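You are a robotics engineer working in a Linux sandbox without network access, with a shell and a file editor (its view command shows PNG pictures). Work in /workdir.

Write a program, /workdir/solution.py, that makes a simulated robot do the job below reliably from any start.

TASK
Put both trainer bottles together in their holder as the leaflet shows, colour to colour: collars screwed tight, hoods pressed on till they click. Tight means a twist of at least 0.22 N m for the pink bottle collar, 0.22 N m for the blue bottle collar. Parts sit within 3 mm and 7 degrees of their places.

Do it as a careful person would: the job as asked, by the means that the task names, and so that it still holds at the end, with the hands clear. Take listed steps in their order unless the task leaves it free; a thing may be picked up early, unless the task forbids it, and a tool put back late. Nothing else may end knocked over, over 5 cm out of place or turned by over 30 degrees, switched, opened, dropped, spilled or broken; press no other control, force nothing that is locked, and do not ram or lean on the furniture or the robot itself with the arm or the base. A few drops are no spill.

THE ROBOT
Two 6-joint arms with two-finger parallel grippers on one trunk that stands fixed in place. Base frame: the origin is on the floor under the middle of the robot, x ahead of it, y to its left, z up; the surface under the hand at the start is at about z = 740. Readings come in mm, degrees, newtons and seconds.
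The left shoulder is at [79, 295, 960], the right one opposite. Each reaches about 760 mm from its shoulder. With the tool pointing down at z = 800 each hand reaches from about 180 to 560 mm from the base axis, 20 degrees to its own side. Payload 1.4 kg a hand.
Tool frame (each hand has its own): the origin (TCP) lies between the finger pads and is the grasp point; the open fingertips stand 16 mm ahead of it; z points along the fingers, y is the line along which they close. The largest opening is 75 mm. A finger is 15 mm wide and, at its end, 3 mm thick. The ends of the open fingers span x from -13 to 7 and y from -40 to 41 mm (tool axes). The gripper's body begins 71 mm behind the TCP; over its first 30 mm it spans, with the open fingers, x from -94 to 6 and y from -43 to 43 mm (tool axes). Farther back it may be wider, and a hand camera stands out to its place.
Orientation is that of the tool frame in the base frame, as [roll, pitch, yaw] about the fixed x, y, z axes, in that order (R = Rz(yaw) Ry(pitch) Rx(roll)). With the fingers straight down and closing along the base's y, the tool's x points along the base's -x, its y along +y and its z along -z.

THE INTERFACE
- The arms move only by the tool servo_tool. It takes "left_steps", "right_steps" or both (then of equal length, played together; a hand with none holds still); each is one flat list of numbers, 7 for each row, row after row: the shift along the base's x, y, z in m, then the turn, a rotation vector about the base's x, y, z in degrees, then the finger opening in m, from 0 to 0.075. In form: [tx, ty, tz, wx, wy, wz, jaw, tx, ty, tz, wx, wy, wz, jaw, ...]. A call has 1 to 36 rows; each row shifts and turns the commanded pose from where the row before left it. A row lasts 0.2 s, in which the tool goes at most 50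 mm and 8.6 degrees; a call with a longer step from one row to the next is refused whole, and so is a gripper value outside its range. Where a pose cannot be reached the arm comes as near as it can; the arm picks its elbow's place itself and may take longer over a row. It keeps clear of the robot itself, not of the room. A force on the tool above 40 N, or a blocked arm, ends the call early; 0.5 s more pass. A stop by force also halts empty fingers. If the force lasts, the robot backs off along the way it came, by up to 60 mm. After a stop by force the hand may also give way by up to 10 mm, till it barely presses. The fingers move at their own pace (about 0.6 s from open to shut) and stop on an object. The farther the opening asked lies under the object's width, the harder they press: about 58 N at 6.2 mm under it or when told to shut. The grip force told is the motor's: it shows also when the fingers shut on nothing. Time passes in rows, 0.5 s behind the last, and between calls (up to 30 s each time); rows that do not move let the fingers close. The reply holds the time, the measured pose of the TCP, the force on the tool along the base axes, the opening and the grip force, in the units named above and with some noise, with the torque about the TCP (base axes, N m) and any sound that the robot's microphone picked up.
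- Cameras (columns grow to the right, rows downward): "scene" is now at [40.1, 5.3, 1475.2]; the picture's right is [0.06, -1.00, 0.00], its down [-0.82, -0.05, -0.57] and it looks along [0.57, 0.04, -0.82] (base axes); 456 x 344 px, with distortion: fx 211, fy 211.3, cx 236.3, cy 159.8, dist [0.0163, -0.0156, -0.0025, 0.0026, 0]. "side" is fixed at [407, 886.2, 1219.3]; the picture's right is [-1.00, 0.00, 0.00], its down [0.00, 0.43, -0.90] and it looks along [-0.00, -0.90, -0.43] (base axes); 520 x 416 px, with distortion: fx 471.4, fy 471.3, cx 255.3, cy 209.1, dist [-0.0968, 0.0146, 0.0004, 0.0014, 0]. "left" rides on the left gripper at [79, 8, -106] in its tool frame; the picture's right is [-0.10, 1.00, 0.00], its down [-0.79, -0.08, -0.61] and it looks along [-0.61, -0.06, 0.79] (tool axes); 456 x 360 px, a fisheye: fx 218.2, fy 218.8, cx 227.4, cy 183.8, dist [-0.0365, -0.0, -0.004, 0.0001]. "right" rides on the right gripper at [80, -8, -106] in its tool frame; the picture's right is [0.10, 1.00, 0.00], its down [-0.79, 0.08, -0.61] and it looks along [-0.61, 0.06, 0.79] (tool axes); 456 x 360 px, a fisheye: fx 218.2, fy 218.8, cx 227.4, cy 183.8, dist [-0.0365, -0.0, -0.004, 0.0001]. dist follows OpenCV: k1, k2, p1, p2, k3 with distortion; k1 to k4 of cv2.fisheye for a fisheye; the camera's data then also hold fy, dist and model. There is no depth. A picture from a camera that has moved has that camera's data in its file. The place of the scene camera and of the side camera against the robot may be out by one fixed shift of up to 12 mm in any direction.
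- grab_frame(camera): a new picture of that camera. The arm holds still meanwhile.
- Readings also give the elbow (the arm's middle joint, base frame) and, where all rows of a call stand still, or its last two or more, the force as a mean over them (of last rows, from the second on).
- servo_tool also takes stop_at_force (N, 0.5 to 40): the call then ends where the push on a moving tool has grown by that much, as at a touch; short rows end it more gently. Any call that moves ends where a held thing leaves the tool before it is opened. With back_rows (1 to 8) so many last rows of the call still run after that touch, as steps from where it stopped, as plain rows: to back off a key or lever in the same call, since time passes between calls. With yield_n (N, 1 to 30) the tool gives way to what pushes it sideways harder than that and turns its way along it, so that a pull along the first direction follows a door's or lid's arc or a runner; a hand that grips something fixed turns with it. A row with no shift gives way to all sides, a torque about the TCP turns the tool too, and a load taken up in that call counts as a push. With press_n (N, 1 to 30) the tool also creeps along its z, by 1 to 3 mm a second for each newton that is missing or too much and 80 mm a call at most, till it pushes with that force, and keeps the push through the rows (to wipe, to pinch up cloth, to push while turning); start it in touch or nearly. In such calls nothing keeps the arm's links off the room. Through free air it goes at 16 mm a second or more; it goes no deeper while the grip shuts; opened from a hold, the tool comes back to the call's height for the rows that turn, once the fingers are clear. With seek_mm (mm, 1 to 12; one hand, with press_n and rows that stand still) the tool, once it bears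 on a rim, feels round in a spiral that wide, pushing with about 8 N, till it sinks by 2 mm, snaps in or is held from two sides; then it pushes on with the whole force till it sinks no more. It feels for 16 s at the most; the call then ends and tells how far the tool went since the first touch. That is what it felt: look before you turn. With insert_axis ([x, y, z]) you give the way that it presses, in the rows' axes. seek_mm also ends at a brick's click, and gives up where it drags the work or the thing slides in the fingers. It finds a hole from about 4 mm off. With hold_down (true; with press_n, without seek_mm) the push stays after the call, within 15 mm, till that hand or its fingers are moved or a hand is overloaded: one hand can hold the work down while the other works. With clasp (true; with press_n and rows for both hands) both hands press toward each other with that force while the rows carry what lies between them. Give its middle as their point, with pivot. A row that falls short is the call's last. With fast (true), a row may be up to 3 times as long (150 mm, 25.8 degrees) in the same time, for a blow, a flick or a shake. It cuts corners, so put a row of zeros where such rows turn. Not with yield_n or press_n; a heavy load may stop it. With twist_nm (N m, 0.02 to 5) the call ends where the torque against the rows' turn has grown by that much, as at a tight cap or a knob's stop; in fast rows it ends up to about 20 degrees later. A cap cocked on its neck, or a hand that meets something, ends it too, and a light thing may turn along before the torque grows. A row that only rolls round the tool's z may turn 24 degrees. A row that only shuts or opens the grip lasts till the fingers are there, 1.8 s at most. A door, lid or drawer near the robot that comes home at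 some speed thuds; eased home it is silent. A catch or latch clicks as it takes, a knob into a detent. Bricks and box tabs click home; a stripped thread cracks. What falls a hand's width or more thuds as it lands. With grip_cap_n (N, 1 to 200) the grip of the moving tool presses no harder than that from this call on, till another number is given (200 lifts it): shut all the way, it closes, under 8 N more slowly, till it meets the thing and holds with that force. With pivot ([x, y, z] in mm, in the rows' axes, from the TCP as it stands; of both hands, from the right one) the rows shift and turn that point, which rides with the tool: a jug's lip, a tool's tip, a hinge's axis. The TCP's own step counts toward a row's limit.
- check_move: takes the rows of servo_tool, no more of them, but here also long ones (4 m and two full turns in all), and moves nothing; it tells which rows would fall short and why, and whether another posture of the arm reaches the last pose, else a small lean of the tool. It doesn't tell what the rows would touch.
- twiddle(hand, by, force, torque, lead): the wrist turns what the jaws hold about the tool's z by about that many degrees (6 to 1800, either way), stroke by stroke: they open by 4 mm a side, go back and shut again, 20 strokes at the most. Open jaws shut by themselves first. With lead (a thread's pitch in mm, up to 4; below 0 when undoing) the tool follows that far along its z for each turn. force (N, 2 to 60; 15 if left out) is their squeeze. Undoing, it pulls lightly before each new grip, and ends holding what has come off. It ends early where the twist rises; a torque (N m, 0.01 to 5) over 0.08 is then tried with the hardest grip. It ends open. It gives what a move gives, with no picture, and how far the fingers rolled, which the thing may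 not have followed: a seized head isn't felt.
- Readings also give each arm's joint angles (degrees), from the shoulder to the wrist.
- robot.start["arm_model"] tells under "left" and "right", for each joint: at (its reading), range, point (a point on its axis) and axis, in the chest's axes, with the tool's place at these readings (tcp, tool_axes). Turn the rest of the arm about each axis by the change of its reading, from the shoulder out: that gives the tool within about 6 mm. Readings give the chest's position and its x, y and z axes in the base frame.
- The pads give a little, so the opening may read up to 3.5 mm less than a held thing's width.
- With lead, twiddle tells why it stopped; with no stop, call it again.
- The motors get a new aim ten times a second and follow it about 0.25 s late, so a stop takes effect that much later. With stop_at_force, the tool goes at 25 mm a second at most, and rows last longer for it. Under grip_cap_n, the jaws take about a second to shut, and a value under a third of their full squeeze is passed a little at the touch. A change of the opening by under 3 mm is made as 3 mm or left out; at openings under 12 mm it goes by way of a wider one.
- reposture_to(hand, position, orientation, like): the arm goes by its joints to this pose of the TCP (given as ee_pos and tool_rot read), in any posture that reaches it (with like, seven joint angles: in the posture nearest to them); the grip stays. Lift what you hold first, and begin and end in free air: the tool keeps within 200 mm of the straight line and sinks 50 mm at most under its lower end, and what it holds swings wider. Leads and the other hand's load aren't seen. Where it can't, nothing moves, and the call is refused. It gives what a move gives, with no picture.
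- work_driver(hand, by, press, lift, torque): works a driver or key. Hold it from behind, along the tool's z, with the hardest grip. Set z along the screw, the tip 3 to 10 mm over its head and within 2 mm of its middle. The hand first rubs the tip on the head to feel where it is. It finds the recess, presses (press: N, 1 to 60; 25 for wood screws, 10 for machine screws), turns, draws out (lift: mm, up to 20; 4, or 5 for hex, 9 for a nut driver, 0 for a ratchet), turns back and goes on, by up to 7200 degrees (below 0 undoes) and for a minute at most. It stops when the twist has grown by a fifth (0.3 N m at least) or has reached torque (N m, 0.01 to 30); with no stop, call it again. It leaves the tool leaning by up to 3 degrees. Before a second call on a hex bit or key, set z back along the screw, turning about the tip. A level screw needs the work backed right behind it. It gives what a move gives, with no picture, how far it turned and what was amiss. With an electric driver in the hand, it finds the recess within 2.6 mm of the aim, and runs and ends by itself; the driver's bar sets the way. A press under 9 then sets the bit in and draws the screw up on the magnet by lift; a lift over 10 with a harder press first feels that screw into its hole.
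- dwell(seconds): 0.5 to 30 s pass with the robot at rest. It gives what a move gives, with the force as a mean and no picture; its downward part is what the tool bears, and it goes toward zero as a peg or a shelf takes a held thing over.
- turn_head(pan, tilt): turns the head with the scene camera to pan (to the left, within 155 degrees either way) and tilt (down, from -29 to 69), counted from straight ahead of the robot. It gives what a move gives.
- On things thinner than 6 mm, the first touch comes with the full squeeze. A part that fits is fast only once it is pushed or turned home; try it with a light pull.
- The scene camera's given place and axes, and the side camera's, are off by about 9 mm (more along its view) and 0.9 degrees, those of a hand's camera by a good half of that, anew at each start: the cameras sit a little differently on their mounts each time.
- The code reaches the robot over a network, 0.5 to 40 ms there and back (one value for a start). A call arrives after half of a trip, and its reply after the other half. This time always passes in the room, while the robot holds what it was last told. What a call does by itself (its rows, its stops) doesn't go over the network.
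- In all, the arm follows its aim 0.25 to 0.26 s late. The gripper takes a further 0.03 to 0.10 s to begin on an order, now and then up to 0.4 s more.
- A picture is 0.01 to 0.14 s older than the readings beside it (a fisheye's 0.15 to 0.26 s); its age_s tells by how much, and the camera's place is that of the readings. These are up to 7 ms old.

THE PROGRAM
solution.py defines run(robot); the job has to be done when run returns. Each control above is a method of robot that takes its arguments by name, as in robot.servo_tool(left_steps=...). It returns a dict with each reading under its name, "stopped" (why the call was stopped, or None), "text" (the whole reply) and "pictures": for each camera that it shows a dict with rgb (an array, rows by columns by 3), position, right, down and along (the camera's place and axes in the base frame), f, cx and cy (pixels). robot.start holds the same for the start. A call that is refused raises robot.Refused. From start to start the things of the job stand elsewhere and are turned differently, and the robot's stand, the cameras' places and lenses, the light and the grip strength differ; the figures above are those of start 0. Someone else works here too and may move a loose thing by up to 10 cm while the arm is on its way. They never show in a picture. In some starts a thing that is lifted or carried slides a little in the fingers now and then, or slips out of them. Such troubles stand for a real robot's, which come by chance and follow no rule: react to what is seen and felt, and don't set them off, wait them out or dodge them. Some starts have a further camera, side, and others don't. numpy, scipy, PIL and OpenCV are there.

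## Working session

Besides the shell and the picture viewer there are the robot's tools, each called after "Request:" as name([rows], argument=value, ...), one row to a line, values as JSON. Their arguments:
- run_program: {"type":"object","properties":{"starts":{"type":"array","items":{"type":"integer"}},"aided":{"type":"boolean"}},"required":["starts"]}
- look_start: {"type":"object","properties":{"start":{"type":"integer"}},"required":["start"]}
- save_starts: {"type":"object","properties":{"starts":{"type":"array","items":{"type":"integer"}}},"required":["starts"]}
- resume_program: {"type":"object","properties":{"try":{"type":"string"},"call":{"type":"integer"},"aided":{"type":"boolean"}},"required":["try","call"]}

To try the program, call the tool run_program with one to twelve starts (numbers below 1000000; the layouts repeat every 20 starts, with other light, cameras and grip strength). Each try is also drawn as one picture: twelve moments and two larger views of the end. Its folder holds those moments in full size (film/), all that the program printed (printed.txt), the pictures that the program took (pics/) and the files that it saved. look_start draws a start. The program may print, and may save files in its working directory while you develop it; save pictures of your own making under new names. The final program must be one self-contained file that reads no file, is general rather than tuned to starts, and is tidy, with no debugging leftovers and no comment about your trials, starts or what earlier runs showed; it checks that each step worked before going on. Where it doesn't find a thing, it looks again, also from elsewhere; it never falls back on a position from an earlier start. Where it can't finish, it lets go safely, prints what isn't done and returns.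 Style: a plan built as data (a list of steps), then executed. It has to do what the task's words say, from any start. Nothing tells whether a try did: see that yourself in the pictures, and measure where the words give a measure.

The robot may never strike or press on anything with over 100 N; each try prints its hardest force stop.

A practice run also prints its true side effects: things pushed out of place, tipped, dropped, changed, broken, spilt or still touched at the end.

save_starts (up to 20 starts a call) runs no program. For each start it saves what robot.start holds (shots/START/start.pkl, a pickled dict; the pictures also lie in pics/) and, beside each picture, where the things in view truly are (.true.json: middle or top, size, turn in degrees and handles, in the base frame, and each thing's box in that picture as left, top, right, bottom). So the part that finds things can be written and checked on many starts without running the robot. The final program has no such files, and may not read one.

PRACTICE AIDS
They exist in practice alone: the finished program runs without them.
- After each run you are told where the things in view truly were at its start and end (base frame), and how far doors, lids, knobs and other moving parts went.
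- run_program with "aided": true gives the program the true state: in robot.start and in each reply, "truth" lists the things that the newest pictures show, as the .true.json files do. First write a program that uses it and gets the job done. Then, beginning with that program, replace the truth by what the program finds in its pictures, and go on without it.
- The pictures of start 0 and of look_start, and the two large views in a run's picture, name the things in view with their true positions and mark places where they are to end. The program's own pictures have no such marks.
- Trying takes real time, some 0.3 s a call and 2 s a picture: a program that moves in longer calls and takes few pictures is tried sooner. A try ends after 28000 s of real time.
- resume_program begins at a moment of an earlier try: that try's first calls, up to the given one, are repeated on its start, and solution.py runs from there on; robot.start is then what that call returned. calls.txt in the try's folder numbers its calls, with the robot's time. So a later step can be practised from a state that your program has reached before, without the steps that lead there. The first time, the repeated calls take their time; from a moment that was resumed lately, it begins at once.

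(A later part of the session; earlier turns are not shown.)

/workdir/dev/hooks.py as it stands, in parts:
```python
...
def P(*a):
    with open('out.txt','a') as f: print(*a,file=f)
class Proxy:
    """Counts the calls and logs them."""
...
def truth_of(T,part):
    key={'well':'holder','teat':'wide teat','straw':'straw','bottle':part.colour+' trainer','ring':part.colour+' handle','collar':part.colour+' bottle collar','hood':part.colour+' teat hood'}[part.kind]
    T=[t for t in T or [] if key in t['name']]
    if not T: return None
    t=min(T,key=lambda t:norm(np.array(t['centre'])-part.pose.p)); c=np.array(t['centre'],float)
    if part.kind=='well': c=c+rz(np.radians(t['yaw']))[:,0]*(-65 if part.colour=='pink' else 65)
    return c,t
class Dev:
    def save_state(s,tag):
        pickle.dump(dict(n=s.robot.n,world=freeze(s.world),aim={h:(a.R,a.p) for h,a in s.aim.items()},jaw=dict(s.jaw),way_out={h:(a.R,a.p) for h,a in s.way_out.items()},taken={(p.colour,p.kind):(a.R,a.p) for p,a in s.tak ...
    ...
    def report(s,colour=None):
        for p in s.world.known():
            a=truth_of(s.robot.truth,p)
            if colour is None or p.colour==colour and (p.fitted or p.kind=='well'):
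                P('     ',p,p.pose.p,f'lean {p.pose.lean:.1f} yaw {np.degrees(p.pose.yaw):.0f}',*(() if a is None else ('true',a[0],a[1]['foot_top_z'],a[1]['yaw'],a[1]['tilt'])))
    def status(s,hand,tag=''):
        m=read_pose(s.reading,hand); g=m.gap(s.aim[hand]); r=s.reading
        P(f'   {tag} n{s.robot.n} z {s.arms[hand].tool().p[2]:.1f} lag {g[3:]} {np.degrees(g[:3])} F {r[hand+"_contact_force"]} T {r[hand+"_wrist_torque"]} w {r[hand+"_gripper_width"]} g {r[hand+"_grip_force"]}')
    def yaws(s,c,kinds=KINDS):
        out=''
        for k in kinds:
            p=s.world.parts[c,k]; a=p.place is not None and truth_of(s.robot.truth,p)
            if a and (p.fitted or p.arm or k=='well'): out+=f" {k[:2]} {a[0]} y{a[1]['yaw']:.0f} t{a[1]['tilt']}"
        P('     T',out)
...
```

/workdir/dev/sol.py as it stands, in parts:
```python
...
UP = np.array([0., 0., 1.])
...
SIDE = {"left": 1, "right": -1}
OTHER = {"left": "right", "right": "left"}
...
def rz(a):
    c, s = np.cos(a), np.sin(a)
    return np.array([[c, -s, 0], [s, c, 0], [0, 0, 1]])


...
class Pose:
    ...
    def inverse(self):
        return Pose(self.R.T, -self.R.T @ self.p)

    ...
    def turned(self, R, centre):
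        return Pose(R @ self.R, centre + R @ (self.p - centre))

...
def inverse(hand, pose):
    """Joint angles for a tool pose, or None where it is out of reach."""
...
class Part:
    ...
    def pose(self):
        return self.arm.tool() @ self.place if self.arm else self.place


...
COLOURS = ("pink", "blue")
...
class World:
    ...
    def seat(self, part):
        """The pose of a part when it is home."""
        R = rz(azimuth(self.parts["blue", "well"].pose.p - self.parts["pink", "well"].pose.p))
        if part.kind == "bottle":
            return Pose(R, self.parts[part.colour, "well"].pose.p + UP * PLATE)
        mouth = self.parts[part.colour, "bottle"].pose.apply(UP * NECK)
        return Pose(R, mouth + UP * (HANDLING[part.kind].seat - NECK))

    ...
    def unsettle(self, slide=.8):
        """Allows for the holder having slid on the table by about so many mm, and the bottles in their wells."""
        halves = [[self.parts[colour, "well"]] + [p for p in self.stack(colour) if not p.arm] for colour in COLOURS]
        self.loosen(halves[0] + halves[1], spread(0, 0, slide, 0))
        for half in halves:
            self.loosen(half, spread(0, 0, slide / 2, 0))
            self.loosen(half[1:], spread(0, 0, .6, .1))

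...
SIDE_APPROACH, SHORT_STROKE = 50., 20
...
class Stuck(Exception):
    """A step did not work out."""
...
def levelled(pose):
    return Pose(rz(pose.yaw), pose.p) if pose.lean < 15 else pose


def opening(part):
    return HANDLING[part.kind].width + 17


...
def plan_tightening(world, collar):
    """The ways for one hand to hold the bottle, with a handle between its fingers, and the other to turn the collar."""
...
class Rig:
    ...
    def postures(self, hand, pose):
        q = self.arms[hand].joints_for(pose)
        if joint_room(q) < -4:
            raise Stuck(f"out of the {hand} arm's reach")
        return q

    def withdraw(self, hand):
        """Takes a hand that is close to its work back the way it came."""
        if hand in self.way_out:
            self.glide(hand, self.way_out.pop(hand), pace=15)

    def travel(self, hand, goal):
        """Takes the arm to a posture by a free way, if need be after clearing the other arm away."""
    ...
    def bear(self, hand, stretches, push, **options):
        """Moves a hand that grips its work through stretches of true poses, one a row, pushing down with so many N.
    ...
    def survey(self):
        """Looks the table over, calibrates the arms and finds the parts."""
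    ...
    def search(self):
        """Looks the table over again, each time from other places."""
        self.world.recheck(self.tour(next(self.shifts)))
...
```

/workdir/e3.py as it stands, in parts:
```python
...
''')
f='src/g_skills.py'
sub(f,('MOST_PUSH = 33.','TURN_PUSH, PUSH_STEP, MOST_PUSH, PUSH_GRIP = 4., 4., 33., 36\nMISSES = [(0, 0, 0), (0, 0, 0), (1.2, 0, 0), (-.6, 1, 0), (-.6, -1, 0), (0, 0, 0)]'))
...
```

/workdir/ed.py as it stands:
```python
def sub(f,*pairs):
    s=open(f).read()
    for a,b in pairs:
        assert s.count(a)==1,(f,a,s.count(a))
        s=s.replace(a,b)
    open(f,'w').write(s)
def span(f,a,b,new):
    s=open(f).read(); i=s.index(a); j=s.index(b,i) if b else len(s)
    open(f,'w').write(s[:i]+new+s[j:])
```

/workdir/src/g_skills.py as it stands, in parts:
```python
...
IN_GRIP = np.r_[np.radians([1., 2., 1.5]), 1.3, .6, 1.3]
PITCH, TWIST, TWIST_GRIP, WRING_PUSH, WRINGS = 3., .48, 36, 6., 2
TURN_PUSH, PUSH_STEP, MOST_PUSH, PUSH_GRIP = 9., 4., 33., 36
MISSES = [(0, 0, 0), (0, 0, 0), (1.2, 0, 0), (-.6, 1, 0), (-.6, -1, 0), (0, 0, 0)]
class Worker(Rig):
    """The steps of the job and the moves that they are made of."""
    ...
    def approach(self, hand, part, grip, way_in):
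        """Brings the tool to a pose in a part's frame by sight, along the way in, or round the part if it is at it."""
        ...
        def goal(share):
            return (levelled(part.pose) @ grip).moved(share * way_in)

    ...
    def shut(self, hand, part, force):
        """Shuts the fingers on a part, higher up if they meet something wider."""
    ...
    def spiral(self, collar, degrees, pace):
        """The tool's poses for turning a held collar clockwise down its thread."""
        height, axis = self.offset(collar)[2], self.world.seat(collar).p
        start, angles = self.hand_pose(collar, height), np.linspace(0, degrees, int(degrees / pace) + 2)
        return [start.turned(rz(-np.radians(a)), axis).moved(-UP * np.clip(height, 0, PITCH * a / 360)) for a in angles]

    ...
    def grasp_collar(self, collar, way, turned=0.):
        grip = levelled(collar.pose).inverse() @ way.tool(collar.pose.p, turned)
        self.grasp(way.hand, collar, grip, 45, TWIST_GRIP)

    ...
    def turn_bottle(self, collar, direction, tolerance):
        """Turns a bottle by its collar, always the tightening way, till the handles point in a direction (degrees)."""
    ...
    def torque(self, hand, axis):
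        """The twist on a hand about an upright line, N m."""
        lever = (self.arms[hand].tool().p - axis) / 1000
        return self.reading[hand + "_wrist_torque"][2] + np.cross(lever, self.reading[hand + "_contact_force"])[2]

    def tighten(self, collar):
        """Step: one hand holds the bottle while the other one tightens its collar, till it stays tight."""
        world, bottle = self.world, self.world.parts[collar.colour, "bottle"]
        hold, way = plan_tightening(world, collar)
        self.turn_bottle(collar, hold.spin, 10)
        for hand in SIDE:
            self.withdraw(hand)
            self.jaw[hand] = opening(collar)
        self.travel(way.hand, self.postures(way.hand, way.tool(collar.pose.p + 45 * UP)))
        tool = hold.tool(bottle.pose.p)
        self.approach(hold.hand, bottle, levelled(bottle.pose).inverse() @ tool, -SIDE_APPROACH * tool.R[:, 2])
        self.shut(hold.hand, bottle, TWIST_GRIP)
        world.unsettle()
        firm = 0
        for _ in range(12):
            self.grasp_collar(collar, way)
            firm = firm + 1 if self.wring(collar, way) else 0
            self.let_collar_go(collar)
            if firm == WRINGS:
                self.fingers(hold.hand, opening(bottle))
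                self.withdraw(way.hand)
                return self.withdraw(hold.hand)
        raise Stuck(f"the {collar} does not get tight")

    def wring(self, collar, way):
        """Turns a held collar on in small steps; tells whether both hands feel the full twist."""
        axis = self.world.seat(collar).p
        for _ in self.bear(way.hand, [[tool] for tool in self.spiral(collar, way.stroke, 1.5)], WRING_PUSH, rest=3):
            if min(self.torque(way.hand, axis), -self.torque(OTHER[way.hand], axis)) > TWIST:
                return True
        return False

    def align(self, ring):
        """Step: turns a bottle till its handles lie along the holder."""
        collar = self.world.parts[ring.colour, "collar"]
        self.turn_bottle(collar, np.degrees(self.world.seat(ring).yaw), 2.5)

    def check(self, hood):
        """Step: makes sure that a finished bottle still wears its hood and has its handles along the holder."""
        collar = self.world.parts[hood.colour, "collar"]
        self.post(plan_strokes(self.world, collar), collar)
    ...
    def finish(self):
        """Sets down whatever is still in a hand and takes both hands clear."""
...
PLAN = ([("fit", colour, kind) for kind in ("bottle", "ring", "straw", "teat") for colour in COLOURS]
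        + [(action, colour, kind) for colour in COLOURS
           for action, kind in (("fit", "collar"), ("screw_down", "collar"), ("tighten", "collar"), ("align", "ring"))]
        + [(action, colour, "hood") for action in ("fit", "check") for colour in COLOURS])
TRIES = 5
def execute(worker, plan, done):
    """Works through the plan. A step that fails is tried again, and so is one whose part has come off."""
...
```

```bash
cd /workdir && cp src/g_skills.py /tmp/g_skills_old.py && python3 - <<'EOF'
from ed import *
f='src/g_skills.py'
sub(f,('PITCH, TWIST, TWIST_GRIP, WRING_PUSH, WRINGS = 3., .48, 36, 6., 2\n','PITCH, TWIST, TWIST_GRIP, LIGHT_HOLD, FIRM_HOLD, WALL_GIVE = 3., .4, 36, 12, 30, .7\nWRING_PUSHES = (15., 21., 27.)\n'))
span(f,'    def tighten(self, collar):','    def align(self, ring):','''    def tighten(self, collar):
        """Step: one hand holds the bottle while the other one tightens its collar."""
        world, bottle = self.world, self.world.parts[collar.colour, "bottle"]
        hold, way = plan_tightening(world, collar)
        self.turn_bottle(collar, hold.spin, 10)
        for hand in SIDE:
            self.withdraw(hand)
            self.jaw[hand] = opening(collar)
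        self.travel(way.hand, self.postures(way.hand, way.tool(collar.pose.p + 45 * UP)))
        tool = hold.tool(bottle.pose.p)
        self.approach(hold.hand, bottle, levelled(bottle.pose).inverse() @ tool, -SIDE_APPROACH * tool.R[:, 2])
        for push in WRING_PUSHES:
            for _ in range(12):
                self.grasp_collar(collar, way)
                resists, binds = self.wring(collar, way, push)
                self.fingers(hold.hand, opening(bottle))
                self.let_collar_go(collar)
                if binds:
                    break
                if resists:
                    self.withdraw(way.hand)
                    return self.withdraw(hold.hand)
        raise Stuck(f"the {collar} does not get tight")

    def wring(self, collar, way, push):
        """Bears down on a held collar, takes the bottle with the other hand and turns, in finer steps as it resists.

        Tells whether both hands feel the full twist, and whether the thread may be binding short of its seat:
        it runs freely only while the push lets the bottle's wall give under the fingers.
        """
        holder, axis, path = OTHER[way.hand], self.world.seat(collar).p, self.spiral(collar, way.stroke, 1.)

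        def twist():
            return min(self.torque(way.hand, axis), -self.torque(holder, axis))

        def binds():
            return self.arms[holder].jaw > width - WALL_GIVE

        def stretches(k=0):
            yield from (path[:1], path[:1])
            while k < len(path) - 1 and twist() < TWIST and not binds():
                k = min(k + (1 if twist() > TWIST / 3 else 3), len(path) - 1)
                yield [path[k]]

        steps = self.bear(way.hand, stretches(), push, rest=3)
        list(itertools.islice(steps, 2))
        self.shut(holder, self.world.parts[collar.colour, "bottle"], LIGHT_HOLD)
        width = self.arms[holder].jaw
        self.fingers(holder, 0, FIRM_HOLD)
        self.world.unsettle()
        list(steps)
        return twist() >= TWIST, binds()

''')
EOF
cat > dev/x12.py <<'EOF'
CAP=700; TRIES=3
class Late(BaseException): pass
def number():
    import re
    m=re.search(r'(\d+)$',os.getcwd()); return int(m.group(1)) if m else 0
class X(Dev,Worker):
    watched=None
    def send(s,paths,rest=1,**kw):
        if s.robot.t>CAP: raise Late()
        out=Worker.send(s,paths,rest,**kw)
        if s.watched:
            collar,h=s.watched; o=OTHER[h]; r=s.reading; ax=s.world.seat(collar).p
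            s.log.append((s.robot.n,r[o+'_gripper_width'],r[o+'_grip_force'],r[h+'_contact_force'][2],round(float(s.torque(h,ax)),2),round(float(-s.torque(o,ax)),2),s.rel(collar.colour)[0]))
        return out
    def fingers(s,hand,jaw,force=None):
        Worker.fingers(s,hand,jaw,force); s.status(hand,f'fingers {hand} {jaw} {force}')
    def sink(s,hand,goal):
        Worker.sink(s,hand,goal); s.status(hand,f'sunk to {goal.p[2]:.1f}')
    def handles(s,colour,hand):
        y=Worker.handles(s,colour,hand); P('  handles',round(y,1)); s.yaws(colour,('well','bottle','ring','teat','collar')); return y
    def let_collar_go(s,collar):
        s.status(collar.arm.hand,'twisted'); Worker.let_collar_go(s,collar)
    def rel(s,c):
        a=[truth_of(s.robot.truth,s.world.parts[c,k]) for k in ('bottle','collar','teat','ring')]
        if not all(a[:2]): return (None,None,None)
        return tuple(None if x is None else int((x[1]['yaw']-a[0][1]['yaw'])%360) for x in a[1:])
    def logged_wring(s,collar,way,push,tag):
        s.watched,s.log=(collar,way.hand),[]
        try: out=Worker.wring(s,collar,way,push)
        finally: s.watched=None
        P('  wring',tag,push,repr(s.log),tuple(map(bool,out))); return out
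    def wring(s,collar,way,push):
        out=s.logged_wring(collar,way,push,'std')
        if EXPERIMENT and out[0] and not out[1]: s.experiment(collar,way,push)
        return out
    def again(s,collar,way,turned=0):
        s.fingers(OTHER[way.hand],70); s.let_collar_go(collar); s.grasp_collar(collar,way,turned)
    def experiment(s,collar,way,push):
        h,o=way.hand,OTHER[way.hand]; axis=s.world.seat(collar).p
        s.again(collar,way,12); start=s.spiral(collar,0,1)[0]
        path=[start.turned(rz(np.radians(a)),axis) for a in (0,0,*range(1,11))]
        s.watched,s.log=(collar,h),[]
        steps=s.bear(h,[[t] for t in path],push,rest=3); list(itertools.islice(steps,2)); s.fingers(o,0,12); s.fingers(o,0,FIRM_HOLD); list(steps); s.watched=None
        P('  wring undo',push,repr(s.log),())
        s.again(collar,way); s.logged_wring(collar,way,push,'redo')
        for p in (8,15,24):
            s.again(collar,way); start=s.spiral(collar,0,1)[0]; s.watched,s.log=(collar,h),[]
            list(s.bear(h,[[start],[start]],p,rest=3))
            for f in (12,20,30,40,60): s.fingers(o,0,f)
            s.watched=None; P('  wring margin',p,repr(s.log),())
    def recover(s):
        P('  RECOVER',s.robot.n); Worker.recover(s); s.report()
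def logged(name):
    def f(s,part):
        P(f'===== {name} {part} call {s.robot.n} t={s.robot.t} cpu={time.process_time():.0f}')
        try: getattr(Worker,name)(s,part)
        except Exception as e: P('  FAIL',name,part,e,'' if isinstance(e,Stuck) else traceback.format_exc()); s.save_state(f'fail_{name}_{part.colour}_{part.kind}_{s.robot.n}'); raise
        s.yaws(part.colour); s.save_state(f'{name}_{part.colour}_{part.kind}')
    return f
for _n in ('fit','screw_down','tighten','align','check'): setattr(X,_n,logged(_n))
EXPERIMENT=True
def run(robot):
    s,done=X(Proxy(robot)),set()
    colour=COLOURS[number()//3%2]
    plan=[p for p in PLAN if (p[1]==colour or p[2]=='bottle') and p[2]!='hood' and p[0]!='align']
    try:
        s.survey(); s.save_state('survey'); s.report()
        execute(s,plan,done)
        s.finish()
    except Late: print('late')
    except Exception: P(traceback.format_exc()); print(traceback.format_exc()[-300:])
    print('left',len(plan)-len(done),'t',s.robot.t,'calls',s.robot.n)
EOF
cat > t_wg.py <<'EOF'
import sys,re,glob
for d in sorted(glob.glob(f'runs/{sys.argv[1]}_*')):
    if sys.argv[2:] and d.split('start')[1] not in sys.argv[2:]: continue
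    print(d)
    for l in open(d+'/out.txt'):
        if l.startswith('  wring'):
            v=eval(l[l.index('['):l.rindex(']')+1]); w=l.split(); u=v[2:]
            print(f"  {w[1]:6s} p{float(w[2]):.0f} Fz {sum(x[3] for x in u)/len(u):4.1f} rel {v[0][6]}->{v[-1][6]} w",*[x[1] for x in (u if w[1]=='margin' else u[:2]+u[-1:])],*(() if w[1]=='margin' else ('T',*[f"{x[4]*100:.0f}/{x[5]*100:.0f}" for x in u[2:]])),l[l.rindex(']')+1:].strip().replace('True','T').replace('False','F'))
        elif 'FAIL' in l or 'HEARD' in l: print(l.rstrip()[:150])
EOF
sed -n '/^def mock_hook\|import/p' /tmp/t_dev.py | head -3; cat /tmp/t_dev.py
```

```text
import sys,os; sys.path.insert(0,'/workdir'); sys.argv=['x','0']
import importlib.util
spec=importlib.util.spec_from_file_location('sol','/workdir/solution.py'); m=importlib.util.module_from_spec(spec); sys.modules['sol']=m; spec.loader.exec_module(m)
import sys,os; sys.path.insert(0,'/workdir'); sys.argv=['x','0']
import importlib.util
spec=importlib.util.spec_from_file_location('sol','/workdir/solution.py'); m=importlib.util.module_from_spec(spec); sys.modules['sol']=m; spec.loader.exec_module(m)
import t_mock as M
def hook(mm): os.makedirs('/tmp/devrun3',exist_ok=True); os.chdir('/tmp/devrun3')
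M.main(3,[0,0],hook)
```

```bash
cd /workdir; ls; ls src dev; wc -l src/*.py; cat build.py
```

```text
build.py
caltest.py
dev
e1.py
e2.py
e3.py
e4.py
e5.py
e6.py
ed.py
errfit.py
errfit2.py
fingfit.py
fitk.py
kin.py
lk.py
pics
runs
sfm.py
shapefit.py
shapefit2.py
shots
show.py
solution.py
src
start0
t_K.py
t_all.sh
t_ar.py
t_ar2.py
t_arm.py
t_body.py
t_calls.py
t_chk.py
t_chk2.py
t_chk3.py
t_col.py
t_col2.py
t_drift.py
t_find.py
t_hd.py
t_hd2.py
t_hold.py
t_hold2.py
t_hold3.py
t_ins.py
t_jump.py
t_k.py
t_lag.py
t_lag2.py
t_leaf.py
t_mock.py
t_moved.py
t_ov.py
t_pic.py
t_plan.py
t_play.py
t_pq.py
t_pr.py
t_pw.py
t_pw2.py
t_pw3.py
t_pz.py
t_res.py
t_scr.py
t_sd.py
t_seat.py
t_stiff.py
t_stiff2.py
t_sv.py
t_sv2.py
t_tg.py
t_two.py
t_wb.py
t_wf.py
t_wg.py
t_wr.py
t_z.py
t_z2.py
t_zoom.py
tl.py
up.py
v
dev:
__pycache__
base.py
calib.py
cam.py
hooks.py
sol.py
tools.py
track.py
x1.py
x10.py
x11.py
x12.py
x2.py
x3.py
x4.py
x5.py
x6.py
x7.py
x8.py
x9.py

src:
a_geometry.py
b_arm.py
c_shapes.py
d_world.py
e_planner.py
f_rig.py
g_skills.py
  189 src/a_geometry.py
  242 src/b_arm.py
  302 src/c_shapes.py
  264 src/d_world.py
  364 src/e_planner.py
  213 src/f_rig.py
  444 src/g_skills.py
 2018 total
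import glob,sys
src=''.join(open(f).read() for f in sorted(glob.glob('/workdir/src/[a-z]_*.py'))).rstrip()+'\n'
open('/workdir/dev/sol.py','w').write(src)
if len(sys.argv)>1 and sys.argv[1]=='final': open('/workdir/solution.py','w').write(src)
elif len(sys.argv)>1: open('/workdir/solution.py','w').write(src+'\n\n'+''.join(open(f).read() for f in sys.argv[1:]))
```

```bash
cd /workdir; cat t_mock.py; cat dev/x12.py; cat dev/hooks.py; cat t_wg.py; cat /tmp/t_dev.py; cat t_all.sh
```

```text
"""Kinematic mock with perfect sight: python3 t_mock.py layout [dx dy] [-v]"""
import sys,os,pickle,time,traceback; sys.path.insert(0,'/workdir'); sys.path.insert(0,'/workdir/dev')
import numpy as np, sol as S, tl
from sol import *
from tools import truth_poses
from scipy.spatial.transform import Rotation
V='-v' in sys.argv; R='-r' in sys.argv; os.makedirs('/tmp/mockpics',exist_ok=True)
COL=dict(pink=(225,120,140),blue=(50,110,185),green=(70,170,100),yellow=(225,185,90),white=(232,232,230),dark=(30,30,30))
class Mock:
    class Refused(Exception): pass
    def __init__(s,n,shift):
        s.start=pickle.load(open(f'/workdir/shots/{n}/start.pkl','rb')); s.pose={h:read_pose(s.start,h) for h in SIDE}; s.jaw={h:75 for h in SIDE}; s.t=0; s.calls=0; s.pics=0
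        tp=truth_poses(tl.truth(n)); s.T={k:sorted(v,key=lambda t:-t.p[1]*(1 if k[0]=='pink' else -1))[0] for k,v in tp.items()}
        for c in COLOURS: s.T[c,'well']=s.T[c,'well'].moved(np.r_[shift,0])
        s.arm={h:Arm(h,s.start) for h in SIDE}; s.held={h:None for h in SIDE}; s.left=dict(pink=430.,blue=700.); s.wind=dict.fromkeys(COLOURS,0.); s.on=set(); s.heard=None; s.snapped=set(); s.push=dict.fromkeys(SIDE,0); s.worst=(99,)
        s.cmd=dict(s.pose); s.pen=(0,); s.side=0; s.peak=dict.fromkeys(COLOURS,0.); s.discs=[Pose(np.eye(3),s.T[c,'ring'].p) for c in COLOURS]
    def tool(s,h): return s.arm[h].tool(inverse(h,s.pose[h]))
    def seat(s,k): return s.T[k[0],'well'].p+UP*(PLATE+HANDLING[k[1]].seat)
    def reply(s):
        r=dict(stopped=None,time_s=s.t,text='',heard=s.heard); s.heard=None
        for h,p in s.pose.items():
            q=np.degrees(inverse(h,p)); g=SIDE[h]; k=s.held[h] and s.held[h][0]
            r.update({h+'_ee_pos':list(p.p),h+'_tool_rot':list(Rotation.from_matrix(p.R).as_euler('xyz',degrees=True)),h+'_joint angles':[-g*q[0],q[1],0,q[2],q[3],90-g*q[4],-g*q[5]],
              h+'_gripper_width':HANDLING[k[1]].width-1 if k else s.jaw[h],h+'_grip_force':15*bool(k),h+'_contact_force':[0,0,s.push[h]],h+'_wrist_torque':[0,0,s.wind[k[0]]*(1 if k[1]=='collar' else -1) if k else 0]})
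        return r
    def row(s,h,r):
        before=s.tool(h); s.pose[h]=s.cmd[h]=s.cmd[h].nudged(np.r_[np.radians(r[3:6]),r[:3]*1000]); s.jaw[h]=r[6]*1000
        q=inverse(h,s.pose[h]); assert joint_room(q)>-4.5,('unreachable row',h,q)
        tool=s.tool(h); s.push[h]=0
        if s.held[h] and s.held[h][0][1] in ('hood','collar') and norm((s.T[s.held[h][0]].p-s.seat(s.held[h][0]))[:2])<3 and s.T[s.held[h][0]].p[2]<s.seat(s.held[h][0])[2]+7:
            k,place=s.held[h]; c=k[0]; t,pts,ax=forward(h,q); Jt=np.cross(ax,t.apply(PINCH)-pts)/1000
            at=lambda F:(s.arm[h].tool(q+COMPLIANCE*(Jt@F))@place).p
            A=np.array([at(e)-at(0*e) for e in np.eye(3)]).T
            for _ in range(2):
                floor=s.seat(k)+UP*(s.left[c]/120 if k[1]=='collar' else 3*(c not in s.snapped))
                F=np.linalg.solve(A+.15*np.diag([1,1,0]),floor-at(np.zeros(3)))
                if F[2]<0: F=np.r_[np.linalg.solve(A[:2,:2]+.15*np.eye(2),(floor-at(np.zeros(3)))[:2]),0]
                if k[1]=='hood' and F[2]>17 and c not in s.snapped: s.snapped.add(c); s.heard='snap'
            s.side=max(s.side,round(norm(F[:2]),1)); s.push[h]=F[2]; s.pose[h]=forward(h,q+COMPLIANCE*(Jt@F))[0]; tool=s.tool(h)
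        B=np.array([(x,side*(max(s.jaw[h],HANDLING[s.held[h][0][1]].width if s.held[h] else 0)/2+y),z) for side in (1,-1) for z in np.arange(15,-60,-3.) for x in np.linspace(FINGER_FRONT,np.interp(z,*FINGER_BACK),5) for y in (0.8,np.interp(z,*FINGER_THICKNESS))])
        for k,P in s.T.items():
            if not(s.held[h] and s.held[h][0]==k) and s.jaw[h]>=s.was[h] and s.jaw[h]>12 or s.held[h] and s.held[h][0]!=k:
                if norm(P.p-tool.p)<250:
                    X=P.local(tool.apply(B)); n=int((SHAPES[k[1]].solid(X)>0).sum())
                    if n: s.pen=max(s.pen,(n,k,s.calls))
        if s.held[h]:
            k,place=s.held[h]; c=k[0]
            if s.jaw[h]>HANDLING[k[1]].width:
                s.held[h]=None; s.wind[c]=0
                if norm((s.T[k].p-s.seat(k))[:2])<3:
                    s.on.add(k); s.T[k]=Pose(rz(s.T[k].yaw),s.seat(k)+UP*(s.left[c]/120*(k[1]=='collar')+3*(k[1]=='hood' and c not in s.snapped)))
            elif k[1]=='collar' and norm((s.T[k].p-s.seat(k))[:2])<3 and s.T[k].p[2]<s.seat(k)[2]+7:
                d=-np.degrees(before.gap(tool)[2]); used=min(max(d,0),s.left[c]); s.left[c]-=used; d-=used
                if s.held[OTHER[h]]: s.wind[c]+=d/30; s.peak[c]=max(s.peak[c],s.wind[c])
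                else:
                    assert d>-.5 or s.peak[c]>.22,('unscrews',d)
                    for kk in ('bottle','ring'): s.T[c,kk]=Pose(rz(-np.radians(d))@s.T[c,kk].R,s.T[c,kk].p)
                s.T[k]=Pose(rz(s.T[k].yaw),s.seat(k)+UP*s.left[c]/120)
            elif k not in s.on or k[1]!='bottle': s.T[k]=tool@place
        else:
            for k,P in s.T.items():
                if k[1]!='well' and s.jaw[h]<HANDLING[k[1]].width and s.was[h]>HANDLING[k[1]].width:
                    d=P.local(tool.apply(PINCH))
                    if norm(d[:2])<3 and abs(d[2]-HANDLING[k[1]].grasp+9*(k[1]=='bottle'))<(11 if k[1]=='bottle' else 3): s.held[h]=k,tool.inverse()@P
        s.was=dict(s.jaw)
    was=dict(left=75,right=75)
    def servo_tool(s,**kw):
        rows={h:np.reshape(kw[h+'_steps'],(-1,7)) for h in SIDE if h+'_steps' in kw}; n=len(next(iter(rows.values()))); assert 0<n<=36
        for i in range(n):
            for h,R in rows.items():
                assert np.linalg.norm(R[i,:3])<=.05 and np.linalg.norm(R[i,3:6])<=8.6,R[i]
                s.row(h,R[i])
            B=[np.r_[placed(s.tool(h),gripper_balls(max(s.jaw[h],53*bool(s.held[h])))),link_balls(s.arm[h],inverse(h,s.pose[h]))] for h in SIDE]
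            s.worst=min(s.worst,(round(gap(*B),1),s.calls))
        s.t+=n*.2+.5; s.calls+=1
        return s.reply()
    cache={}
    def grab_frame(s,camera):
        s.pics+=1; s.t+=.3; s.calls+=1
        if not R: return dict(pictures={camera:s.start['pictures'][camera]})
        arm=s.arm[camera]; cam=s.tool(camera)@arm.mount(); lens=arm.lens; rep=s.reply(); width=lambda h:rep[h+'_gripper_width']
        if camera not in s.cache: v,u=np.indices(lens.size); s.cache[camera]=lens.rays(np.c_[u.ravel(),v.ravel()].astype(float))
        local=s.cache[camera]; rays=local@cam.R.T; key=camera,round(width(camera))
        if key not in s.cache:
            m=arm.gripper_mask(key[1],3).ravel(); d=np.full(len(rays),np.inf); d[m]=first_hit(Gripper(key[1]),Pose(np.eye(3),np.zeros(3)),arm.mount().p,local[m]@arm.mount().R.T)[0]; s.cache[key]=d
        depth=s.cache[key].copy(); im=np.where(np.isfinite(depth)[:,None],np.float32([30,30,30]),np.float32([170,172,165]))
        things=[(Gripper(width(OTHER[camera])),s.tool(OTHER[camera]),'dark')]+[(DISC,P,'white') for P in s.discs]
        for k,P in s.T.items():
            part=Part(k[1],k[0],P)
            for h in SIDE:
                if s.held[h] and s.held[h][0]==k: s.arm[h].jaw=width(h); part.arm=s.arm[h]; part.place=s.held[h][1]
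            things.append((part.shape,P,part.paint))
        for shape,P,paint in things:
            d,what=first_hit(shape,P,cam.p,rays); k=np.nonzero(d<depth)[0]; depth[k]=d[k]; im[k]=COL[paint]
            if shape is SHAPES['bottle']: z=P.local(cam.p+rays[k]*d[k,None])[:,2]; im[k[(z<66.4)|(z>78.6)]]=COL['white']
        im=cv2.GaussianBlur(im.reshape(*lens.size,3),(0,0),.7)+np.random.default_rng(s.pics).normal(0,1.5,(*lens.size,3))
        im=np.clip(im,0,255).astype(np.uint8); cv2.imwrite(f'/tmp/mockpics/{s.calls:04d}.png',im[::-1,::-1,::-1]) if V else 0
        return dict(pictures={camera:dict(rgb=im)})
def main(n,shift,hook=None):
    os.chdir('/workdir'); m=Mock(n,shift)
    def sync(w):
        for k,p in w.parts.items():
            T=m.T[k]
            if p.place is not None and k[1]!='ring' and T.lean<15: T=Pose(T.R@rz(p.pose.yaw-T.yaw),T.p)
            p.place=p.arm.tool().inverse()@T if p.arm else T
    def observe(w,shot,parts=None): sync(w); return {p:1. for p in w.known()}
    def survey(s):
        s.tour(np.zeros(3)); sync(s.world); s.world.note_fixtures()
    def calib(w,shots): w.cov[:54,:54]=np.diag(np.r_[Arm.SPREAD,Arm.SPREAD]**2)*np.diag(np.tile(np.r_[np.full(21,.01),np.ones(6)],2))
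    if R: S.World.calibrate=calib
    else: S.Rig.survey=survey; S.World.observe=observe; S.World.refit=lambda w,*a:(sync(w),True)[1]; S.World.find=lambda w,*a:sync(w)
    if hook: hook(m)
    for name in ('fit','screw_down','tighten','align','check'):
        def wrapd(f,name=name):
            def g(s,part):
                t,c=m.t,time.process_time()
                try: f(s,part)
                except Stuck:
                    if V: traceback.print_exc()
                    raise
                finally:
                    if V: print(f'  {name} {part}: {m.t-t:.0f} s, cpu {time.process_time()-c:.1f}',m.worst,flush=True)
            return g
        setattr(S.Worker,name,wrapd(getattr(S.Worker,name)))
    t0=time.time(); print('== layout',n,shift,[m.T[c,'well'].p[:2].round() for c in COLOURS],flush=True)
    S.run(m); print('   t',round(m.t),'calls',m.calls,'pics',m.pics,'cpu',round(time.time()-t0),'on',len(m.on),'snap',len(m.snapped),{c:round(v,2) for c,v in m.peak.items()},'ring err',[round(np.degrees(wrap(m.T[c,'ring'].yaw-m.T[c,'well'].yaw,np.pi)),1) for c in COLOURS],'gap',m.worst,'pen',m.pen,'side',m.side,flush=True)
if __name__=='__main__':
    a=[float(v) for v in sys.argv[1:] if v not in('-v','-r')]; main(int(a[0]),a[1:3] or [0,0])
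CAP=700; TRIES=3
class Late(BaseException): pass
def number():
    import re
    m=re.search(r'(\d+)$',os.getcwd()); return int(m.group(1)) if m else 0
class X(Dev,Worker):
    watched=None
    def send(s,paths,rest=1,**kw):
        if s.robot.t>CAP: raise Late()
        out=Worker.send(s,paths,rest,**kw)
        if s.watched:
            collar,h=s.watched; o=OTHER[h]; r=s.reading; ax=s.world.seat(collar).p
            s.log.append((s.robot.n,r[o+'_gripper_width'],r[o+'_grip_force'],r[h+'_contact_force'][2],round(float(s.torque(h,ax)),2),round(float(-s.torque(o,ax)),2),s.rel(collar.colour)[0]))
        return out
    def fingers(s,hand,jaw,force=None):
        Worker.fingers(s,hand,jaw,force); s.status(hand,f'fingers {hand} {jaw} {force}')
    def sink(s,hand,goal):
        Worker.sink(s,hand,goal); s.status(hand,f'sunk to {goal.p[2]:.1f}')
    def handles(s,colour,hand):
        y=Worker.handles(s,colour,hand); P('  handles',round(y,1)); s.yaws(colour,('well','bottle','ring','teat','collar')); return y
    def let_collar_go(s,collar):
        s.status(collar.arm.hand,'twisted'); Worker.let_collar_go(s,collar)
    def rel(s,c):
        a=[truth_of(s.robot.truth,s.world.parts[c,k]) for k in ('bottle','collar','teat','ring')]
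        if not all(a[:2]): return (None,None,None)
        return tuple(None if x is None else int((x[1]['yaw']-a[0][1]['yaw'])%360) for x in a[1:])
    def logged_wring(s,collar,way,push,tag):
        s.watched,s.log=(collar,way.hand),[]
        try: out=Worker.wring(s,collar,way,push)
        finally: s.watched=None
        P('  wring',tag,push,repr(s.log),tuple(map(bool,out))); return out
    def wring(s,collar,way,push):
        out=s.logged_wring(collar,way,push,'std')
        if EXPERIMENT and out[0] and not out[1]: s.experiment(collar,way,push)
        return out
    def again(s,collar,way,turned=0):
        s.fingers(OTHER[way.hand],70); s.let_collar_go(collar); s.grasp_collar(collar,way,turned)
    def experiment(s,collar,way,push):
        h,o=way.hand,OTHER[way.hand]; axis=s.world.seat(collar).p
        s.again(collar,way,12); start=s.spiral(collar,0,1)[0]
        path=[start.turned(rz(np.radians(a)),axis) for a in (0,0,*range(1,11))]
        s.watched,s.log=(collar,h),[]
        steps=s.bear(h,[[t] for t in path],push,rest=3); list(itertools.islice(steps,2)); s.fingers(o,0,12); s.fingers(o,0,FIRM_HOLD); list(steps); s.watched=None
        P('  wring undo',push,repr(s.log),())
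        s.again(collar,way); s.logged_wring(collar,way,push,'redo')
        for p in (8,15,24):
            s.again(collar,way); start=s.spiral(collar,0,1)[0]; s.watched,s.log=(collar,h),[]
            list(s.bear(h,[[start],[start]],p,rest=3))
            for f in (12,20,30,40,60): s.fingers(o,0,f)
            s.watched=None; P('  wring margin',p,repr(s.log),())
    def recover(s):
        P('  RECOVER',s.robot.n); Worker.recover(s); s.report()
def logged(name):
    def f(s,part):
        P(f'===== {name} {part} call {s.robot.n} t={s.robot.t} cpu={time.process_time():.0f}')
        try: getattr(Worker,name)(s,part)
        except Exception as e: P('  FAIL',name,part,e,'' if isinstance(e,Stuck) else traceback.format_exc()); s.save_state(f'fail_{name}_{part.colour}_{part.kind}_{s.robot.n}'); raise
        s.yaws(part.colour); s.save_state(f'{name}_{part.colour}_{part.kind}')
    return f
for _n in ('fit','screw_down','tighten','align','check'): setattr(X,_n,logged(_n))
EXPERIMENT=True
def run(robot):
    s,done=X(Proxy(robot)),set()
    colour=COLOURS[number()//3%2]
    plan=[p for p in PLAN if (p[1]==colour or p[2]=='bottle') and p[2]!='hood' and p[0]!='align']
    try:
        s.survey(); s.save_state('survey'); s.report()
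        execute(s,plan,done)
        s.finish()
    except Late: print('late')
    except Exception: P(traceback.format_exc()); print(traceback.format_exc()[-300:])
    print('left',len(plan)-len(done),'t',s.robot.t,'calls',s.robot.n)
# ---- development harness
import pickle, os, time, sys, traceback
np.set_printoptions(precision=1, suppress=True, linewidth=200)
def P(*a):
    with open('out.txt','a') as f: print(*a,file=f)
class Proxy:
    """Counts the calls and logs them."""
    def __init__(s,robot,n=0): s.r=robot; s.start=robot.start; s.Refused=robot.Refused; s.n=n; s.truth=None; s.t=0; pickle.dump(robot.start,open('start.pkl','wb'))
    def __getattr__(s,name):
        def call(**kw):
            r=getattr(s.r,name)(**kw); s.n+=1
            if r.get('truth'): s.truth=r['truth']
            s.t=r.get('time_s',s.t)
            e={k:v for k,v in r.items() if k not in('pictures','text','arm_model')}
            if name=='grab_frame': e['png']=cv2.imencode('.png',r['pictures'][kw['camera']]['rgb'])[1]
            else: e['text']=r.get('text')
            with open('calls.pkl','ab') as f: pickle.dump((s.n,name,kw,e),f)
            if r.get('stopped'): P('   STOP',s.n,r['stopped'])
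            if r.get('heard'): P('   HEARD',s.n,r['heard'])
            if name!='grab_frame':
                odd=[l for l in (r.get('text') or '').split('\n') if not l.startswith(('left_','right_','time_s','chest','head pan','stops so far','left joints','right joints','heard'))]
                if odd: P('   TEXT',s.n,odd)
            return r
        return call
def freeze(w):
    return dict(x={h:a.x.copy() for h,a in w.arms.items()},q={h:(a.q.copy(),a.jaw) for h,a in w.arms.items()},cov=w.cov.astype(np.float64),last={a.hand:q for a,q in w.last_seen.items()},
        parts={k:(None if p.place is None else (p.place.R.copy(),p.place.p.copy()),p.arm.hand if p.arm else None,p.fitted,w.slot[p].start) for k,p in w.parts.items()},
        stands={(p.colour,p.kind):s for p,s in w.stands.items()},back=w.back,trays={c:(t.R,t.p) for c,t in w.trays.items()},wb={h:a.white_balance for h,a in w.arms.items()},mount={h:(a.nominal_mount.R,a.nominal_mount.p) for h,a in w.arms.items()})
def thaw(w,d):
    for h,a in w.arms.items():
        a.x=d['x'][h].copy(); a.q,a.jaw=d['q'][h]; a.white_balance=d['wb'][h]; a.nominal_mount=Pose(*d['mount'][h]); w.last_seen[a]=d['last'][h]
    for k,p in w.parts.items():
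        pl,h,p.fitted,st=d['parts'][k]; p.place=None if pl is None else Pose(pl[0].copy(),pl[1].copy()); p.arm=w.arms[h] if h else None; w.slot[p]=slice(st,st+6)
    if d['cov'] is not None: w.cov=d['cov'].copy()
    w.stands={w.parts[k]:s for k,s in d['stands'].items()}; w.back=d['back']; w.trays={c:Pose(*t) for c,t in d.get('trays',{}).items()}
def truth_of(T,part):
    key={'well':'holder','teat':'wide teat','straw':'straw','bottle':part.colour+' trainer','ring':part.colour+' handle','collar':part.colour+' bottle collar','hood':part.colour+' teat hood'}[part.kind]
    T=[t for t in T or [] if key in t['name']]
    if not T: return None
    t=min(T,key=lambda t:norm(np.array(t['centre'])-part.pose.p)); c=np.array(t['centre'],float)
    if part.kind=='well': c=c+rz(np.radians(t['yaw']))[:,0]*(-65 if part.colour=='pink' else 65)
    return c,t
class Dev:
    def save_state(s,tag):
        pickle.dump(dict(n=s.robot.n,world=freeze(s.world),aim={h:(a.R,a.p) for h,a in s.aim.items()},jaw=dict(s.jaw),way_out={h:(a.R,a.p) for h,a in s.way_out.items()},taken={(p.colour,p.kind):(a.R,a.p) for p,a in s.taken_from.items()},heard=s.heard,extra=getattr(s,'extra',None)),open(f'state_{tag}.pkl','wb')); P(f'#### state {tag} call {s.robot.n} t={s.robot.t}')
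    def load_state(s,path):
        d=pickle.load(open(path,'rb')); thaw(s.world,d['world']); s.aim={h:Pose(*a) for h,a in d['aim'].items()}; s.jaw=d['jaw']; s.robot.n=d['n']; s.extra=d['extra']; s.note(s.robot.start)
        s.way_out={h:Pose(*a) for h,a in d.get('way_out',{}).items()}; s.taken_from={s.world.parts[k]:Pose(*a) for k,a in d.get('taken',{}).items()}; s.heard=d.get('heard','')
    def look(s,hand):
        shot=s.shoot(hand); before=freeze(s.world); before['cov']=before['cov'].astype(np.float32); sup=s.world.observe(shot); after=freeze(s.world); after['cov']=None
        with open('looks.pkl','ab') as f: pickle.dump((s.robot.n,hand,before,after,{(p.colour,p.kind):v for p,v in sup.items()}),f)
        txt=''
        for p in s.world.known():
            if p.arm and all(q.place is not None for q in s.world.parts.values() if q.kind in('well','bottle')):
                seat=s.world.seat(p); txt+=f' | held {p.kind} {sup.get(p,-1):.2f} in {p.place.p} lean {p.pose.lean:.1f} off {p.pose.p-seat.p}'
                a,b=truth_of(s.robot.truth,p),truth_of(s.robot.truth,s.world.parts[p.colour,'well' if p.kind=='bottle' else 'bottle'])
                if a and b: txt+=f" true {(a[0]-b[0])[:2]} z{a[1]['foot_top_z']} t{a[1]['tilt']}"
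        P(f'  look {s.robot.n} {hand[0]}',' '.join(f'{p.colour[0]}{p.kind[:2]}{v*10:.0f}' for p,v in sup.items()),txt)
        return sup
    def report(s,colour=None):
        for p in s.world.known():
            a=truth_of(s.robot.truth,p)
            if colour is None or p.colour==colour and (p.fitted or p.kind=='well'):
                P('     ',p,p.pose.p,f'lean {p.pose.lean:.1f} yaw {np.degrees(p.pose.yaw):.0f}',*(() if a is None else ('true',a[0],a[1]['foot_top_z'],a[1]['yaw'],a[1]['tilt'])))
    def status(s,hand,tag=''):
        m=read_pose(s.reading,hand); g=m.gap(s.aim[hand]); r=s.reading
        P(f'   {tag} n{s.robot.n} z {s.arms[hand].tool().p[2]:.1f} lag {g[3:]} {np.degrees(g[:3])} F {r[hand+"_contact_force"]} T {r[hand+"_wrist_torque"]} w {r[hand+"_gripper_width"]} g {r[hand+"_grip_force"]}')
    def yaws(s,c,kinds=KINDS):
        out=''
        for k in kinds:
            p=s.world.parts[c,k]; a=p.place is not None and truth_of(s.robot.truth,p)
            if a and (p.fitted or p.arm or k=='well'): out+=f" {k[:2]} {a[0]} y{a[1]['yaw']:.0f} t{a[1]['tilt']}"
        P('     T',out)
def resumed(cls,robot,d,tag):
    now=robot.start; p=Proxy(robot); p.start=pickle.load(open(f'/workdir/runs/{d}/start.pkl','rb')); pickle.dump(p.start,open('start.pkl','wb'))
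    s=cls(p); p.start=now; s.load_state(f'/workdir/runs/{d}/state_{tag}.pkl'); return s
import sys,re,glob
for d in sorted(glob.glob(f'runs/{sys.argv[1]}_*')):
    if sys.argv[2:] and d.split('start')[1] not in sys.argv[2:]: continue
    print(d)
    for l in open(d+'/out.txt'):
        if l.startswith('  wring'):
            v=eval(l[l.index('['):l.rindex(']')+1]); w=l.split(); u=v[2:]
            print(f"  {w[1]:6s} p{float(w[2]):.0f} Fz {sum(x[3] for x in u)/len(u):4.1f} rel {v[0][6]}->{v[-1][6]} w",*[x[1] for x in (u if w[1]=='margin' else u[:2]+u[-1:])],*(() if w[1]=='margin' else ('T',*[f"{x[4]*100:.0f}/{x[5]*100:.0f}" for x in u[2:]])),l[l.rindex(']')+1:].strip().replace('True','T').replace('False','F'))
        elif 'FAIL' in l or 'HEARD' in l: print(l.rstrip()[:150])
import sys,os; sys.path.insert(0,'/workdir'); sys.argv=['x','0']
import importlib.util
spec=importlib.util.spec_from_file_location('sol','/workdir/solution.py'); m=importlib.util.module_from_spec(spec); sys.modules['sol']=m; spec.loader.exec_module(m)
import t_mock as M
def hook(mm): os.makedirs('/tmp/devrun3',exist_ok=True); os.chdir('/tmp/devrun3')
M.main(3,[0,0],hook)
cd /workdir; rm -rf /tmp/mock; mkdir -p /tmp/mock; export OMP_NUM_THREADS=1 OPENBLAS_NUM_THREADS=1
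(seq 0 19 | xargs -P2 -I{} sh -c 'python3 t_mock.py {} > /tmp/mock/{}.txt 2>&1'); for i in $(seq 0 19); do sed 's/np.float64//g;s/array//g' /tmp/mock/$i.txt | grep -v "^Both" | tail -6 | tr '\n' ' ' | cut -c1-400; echo; done
```

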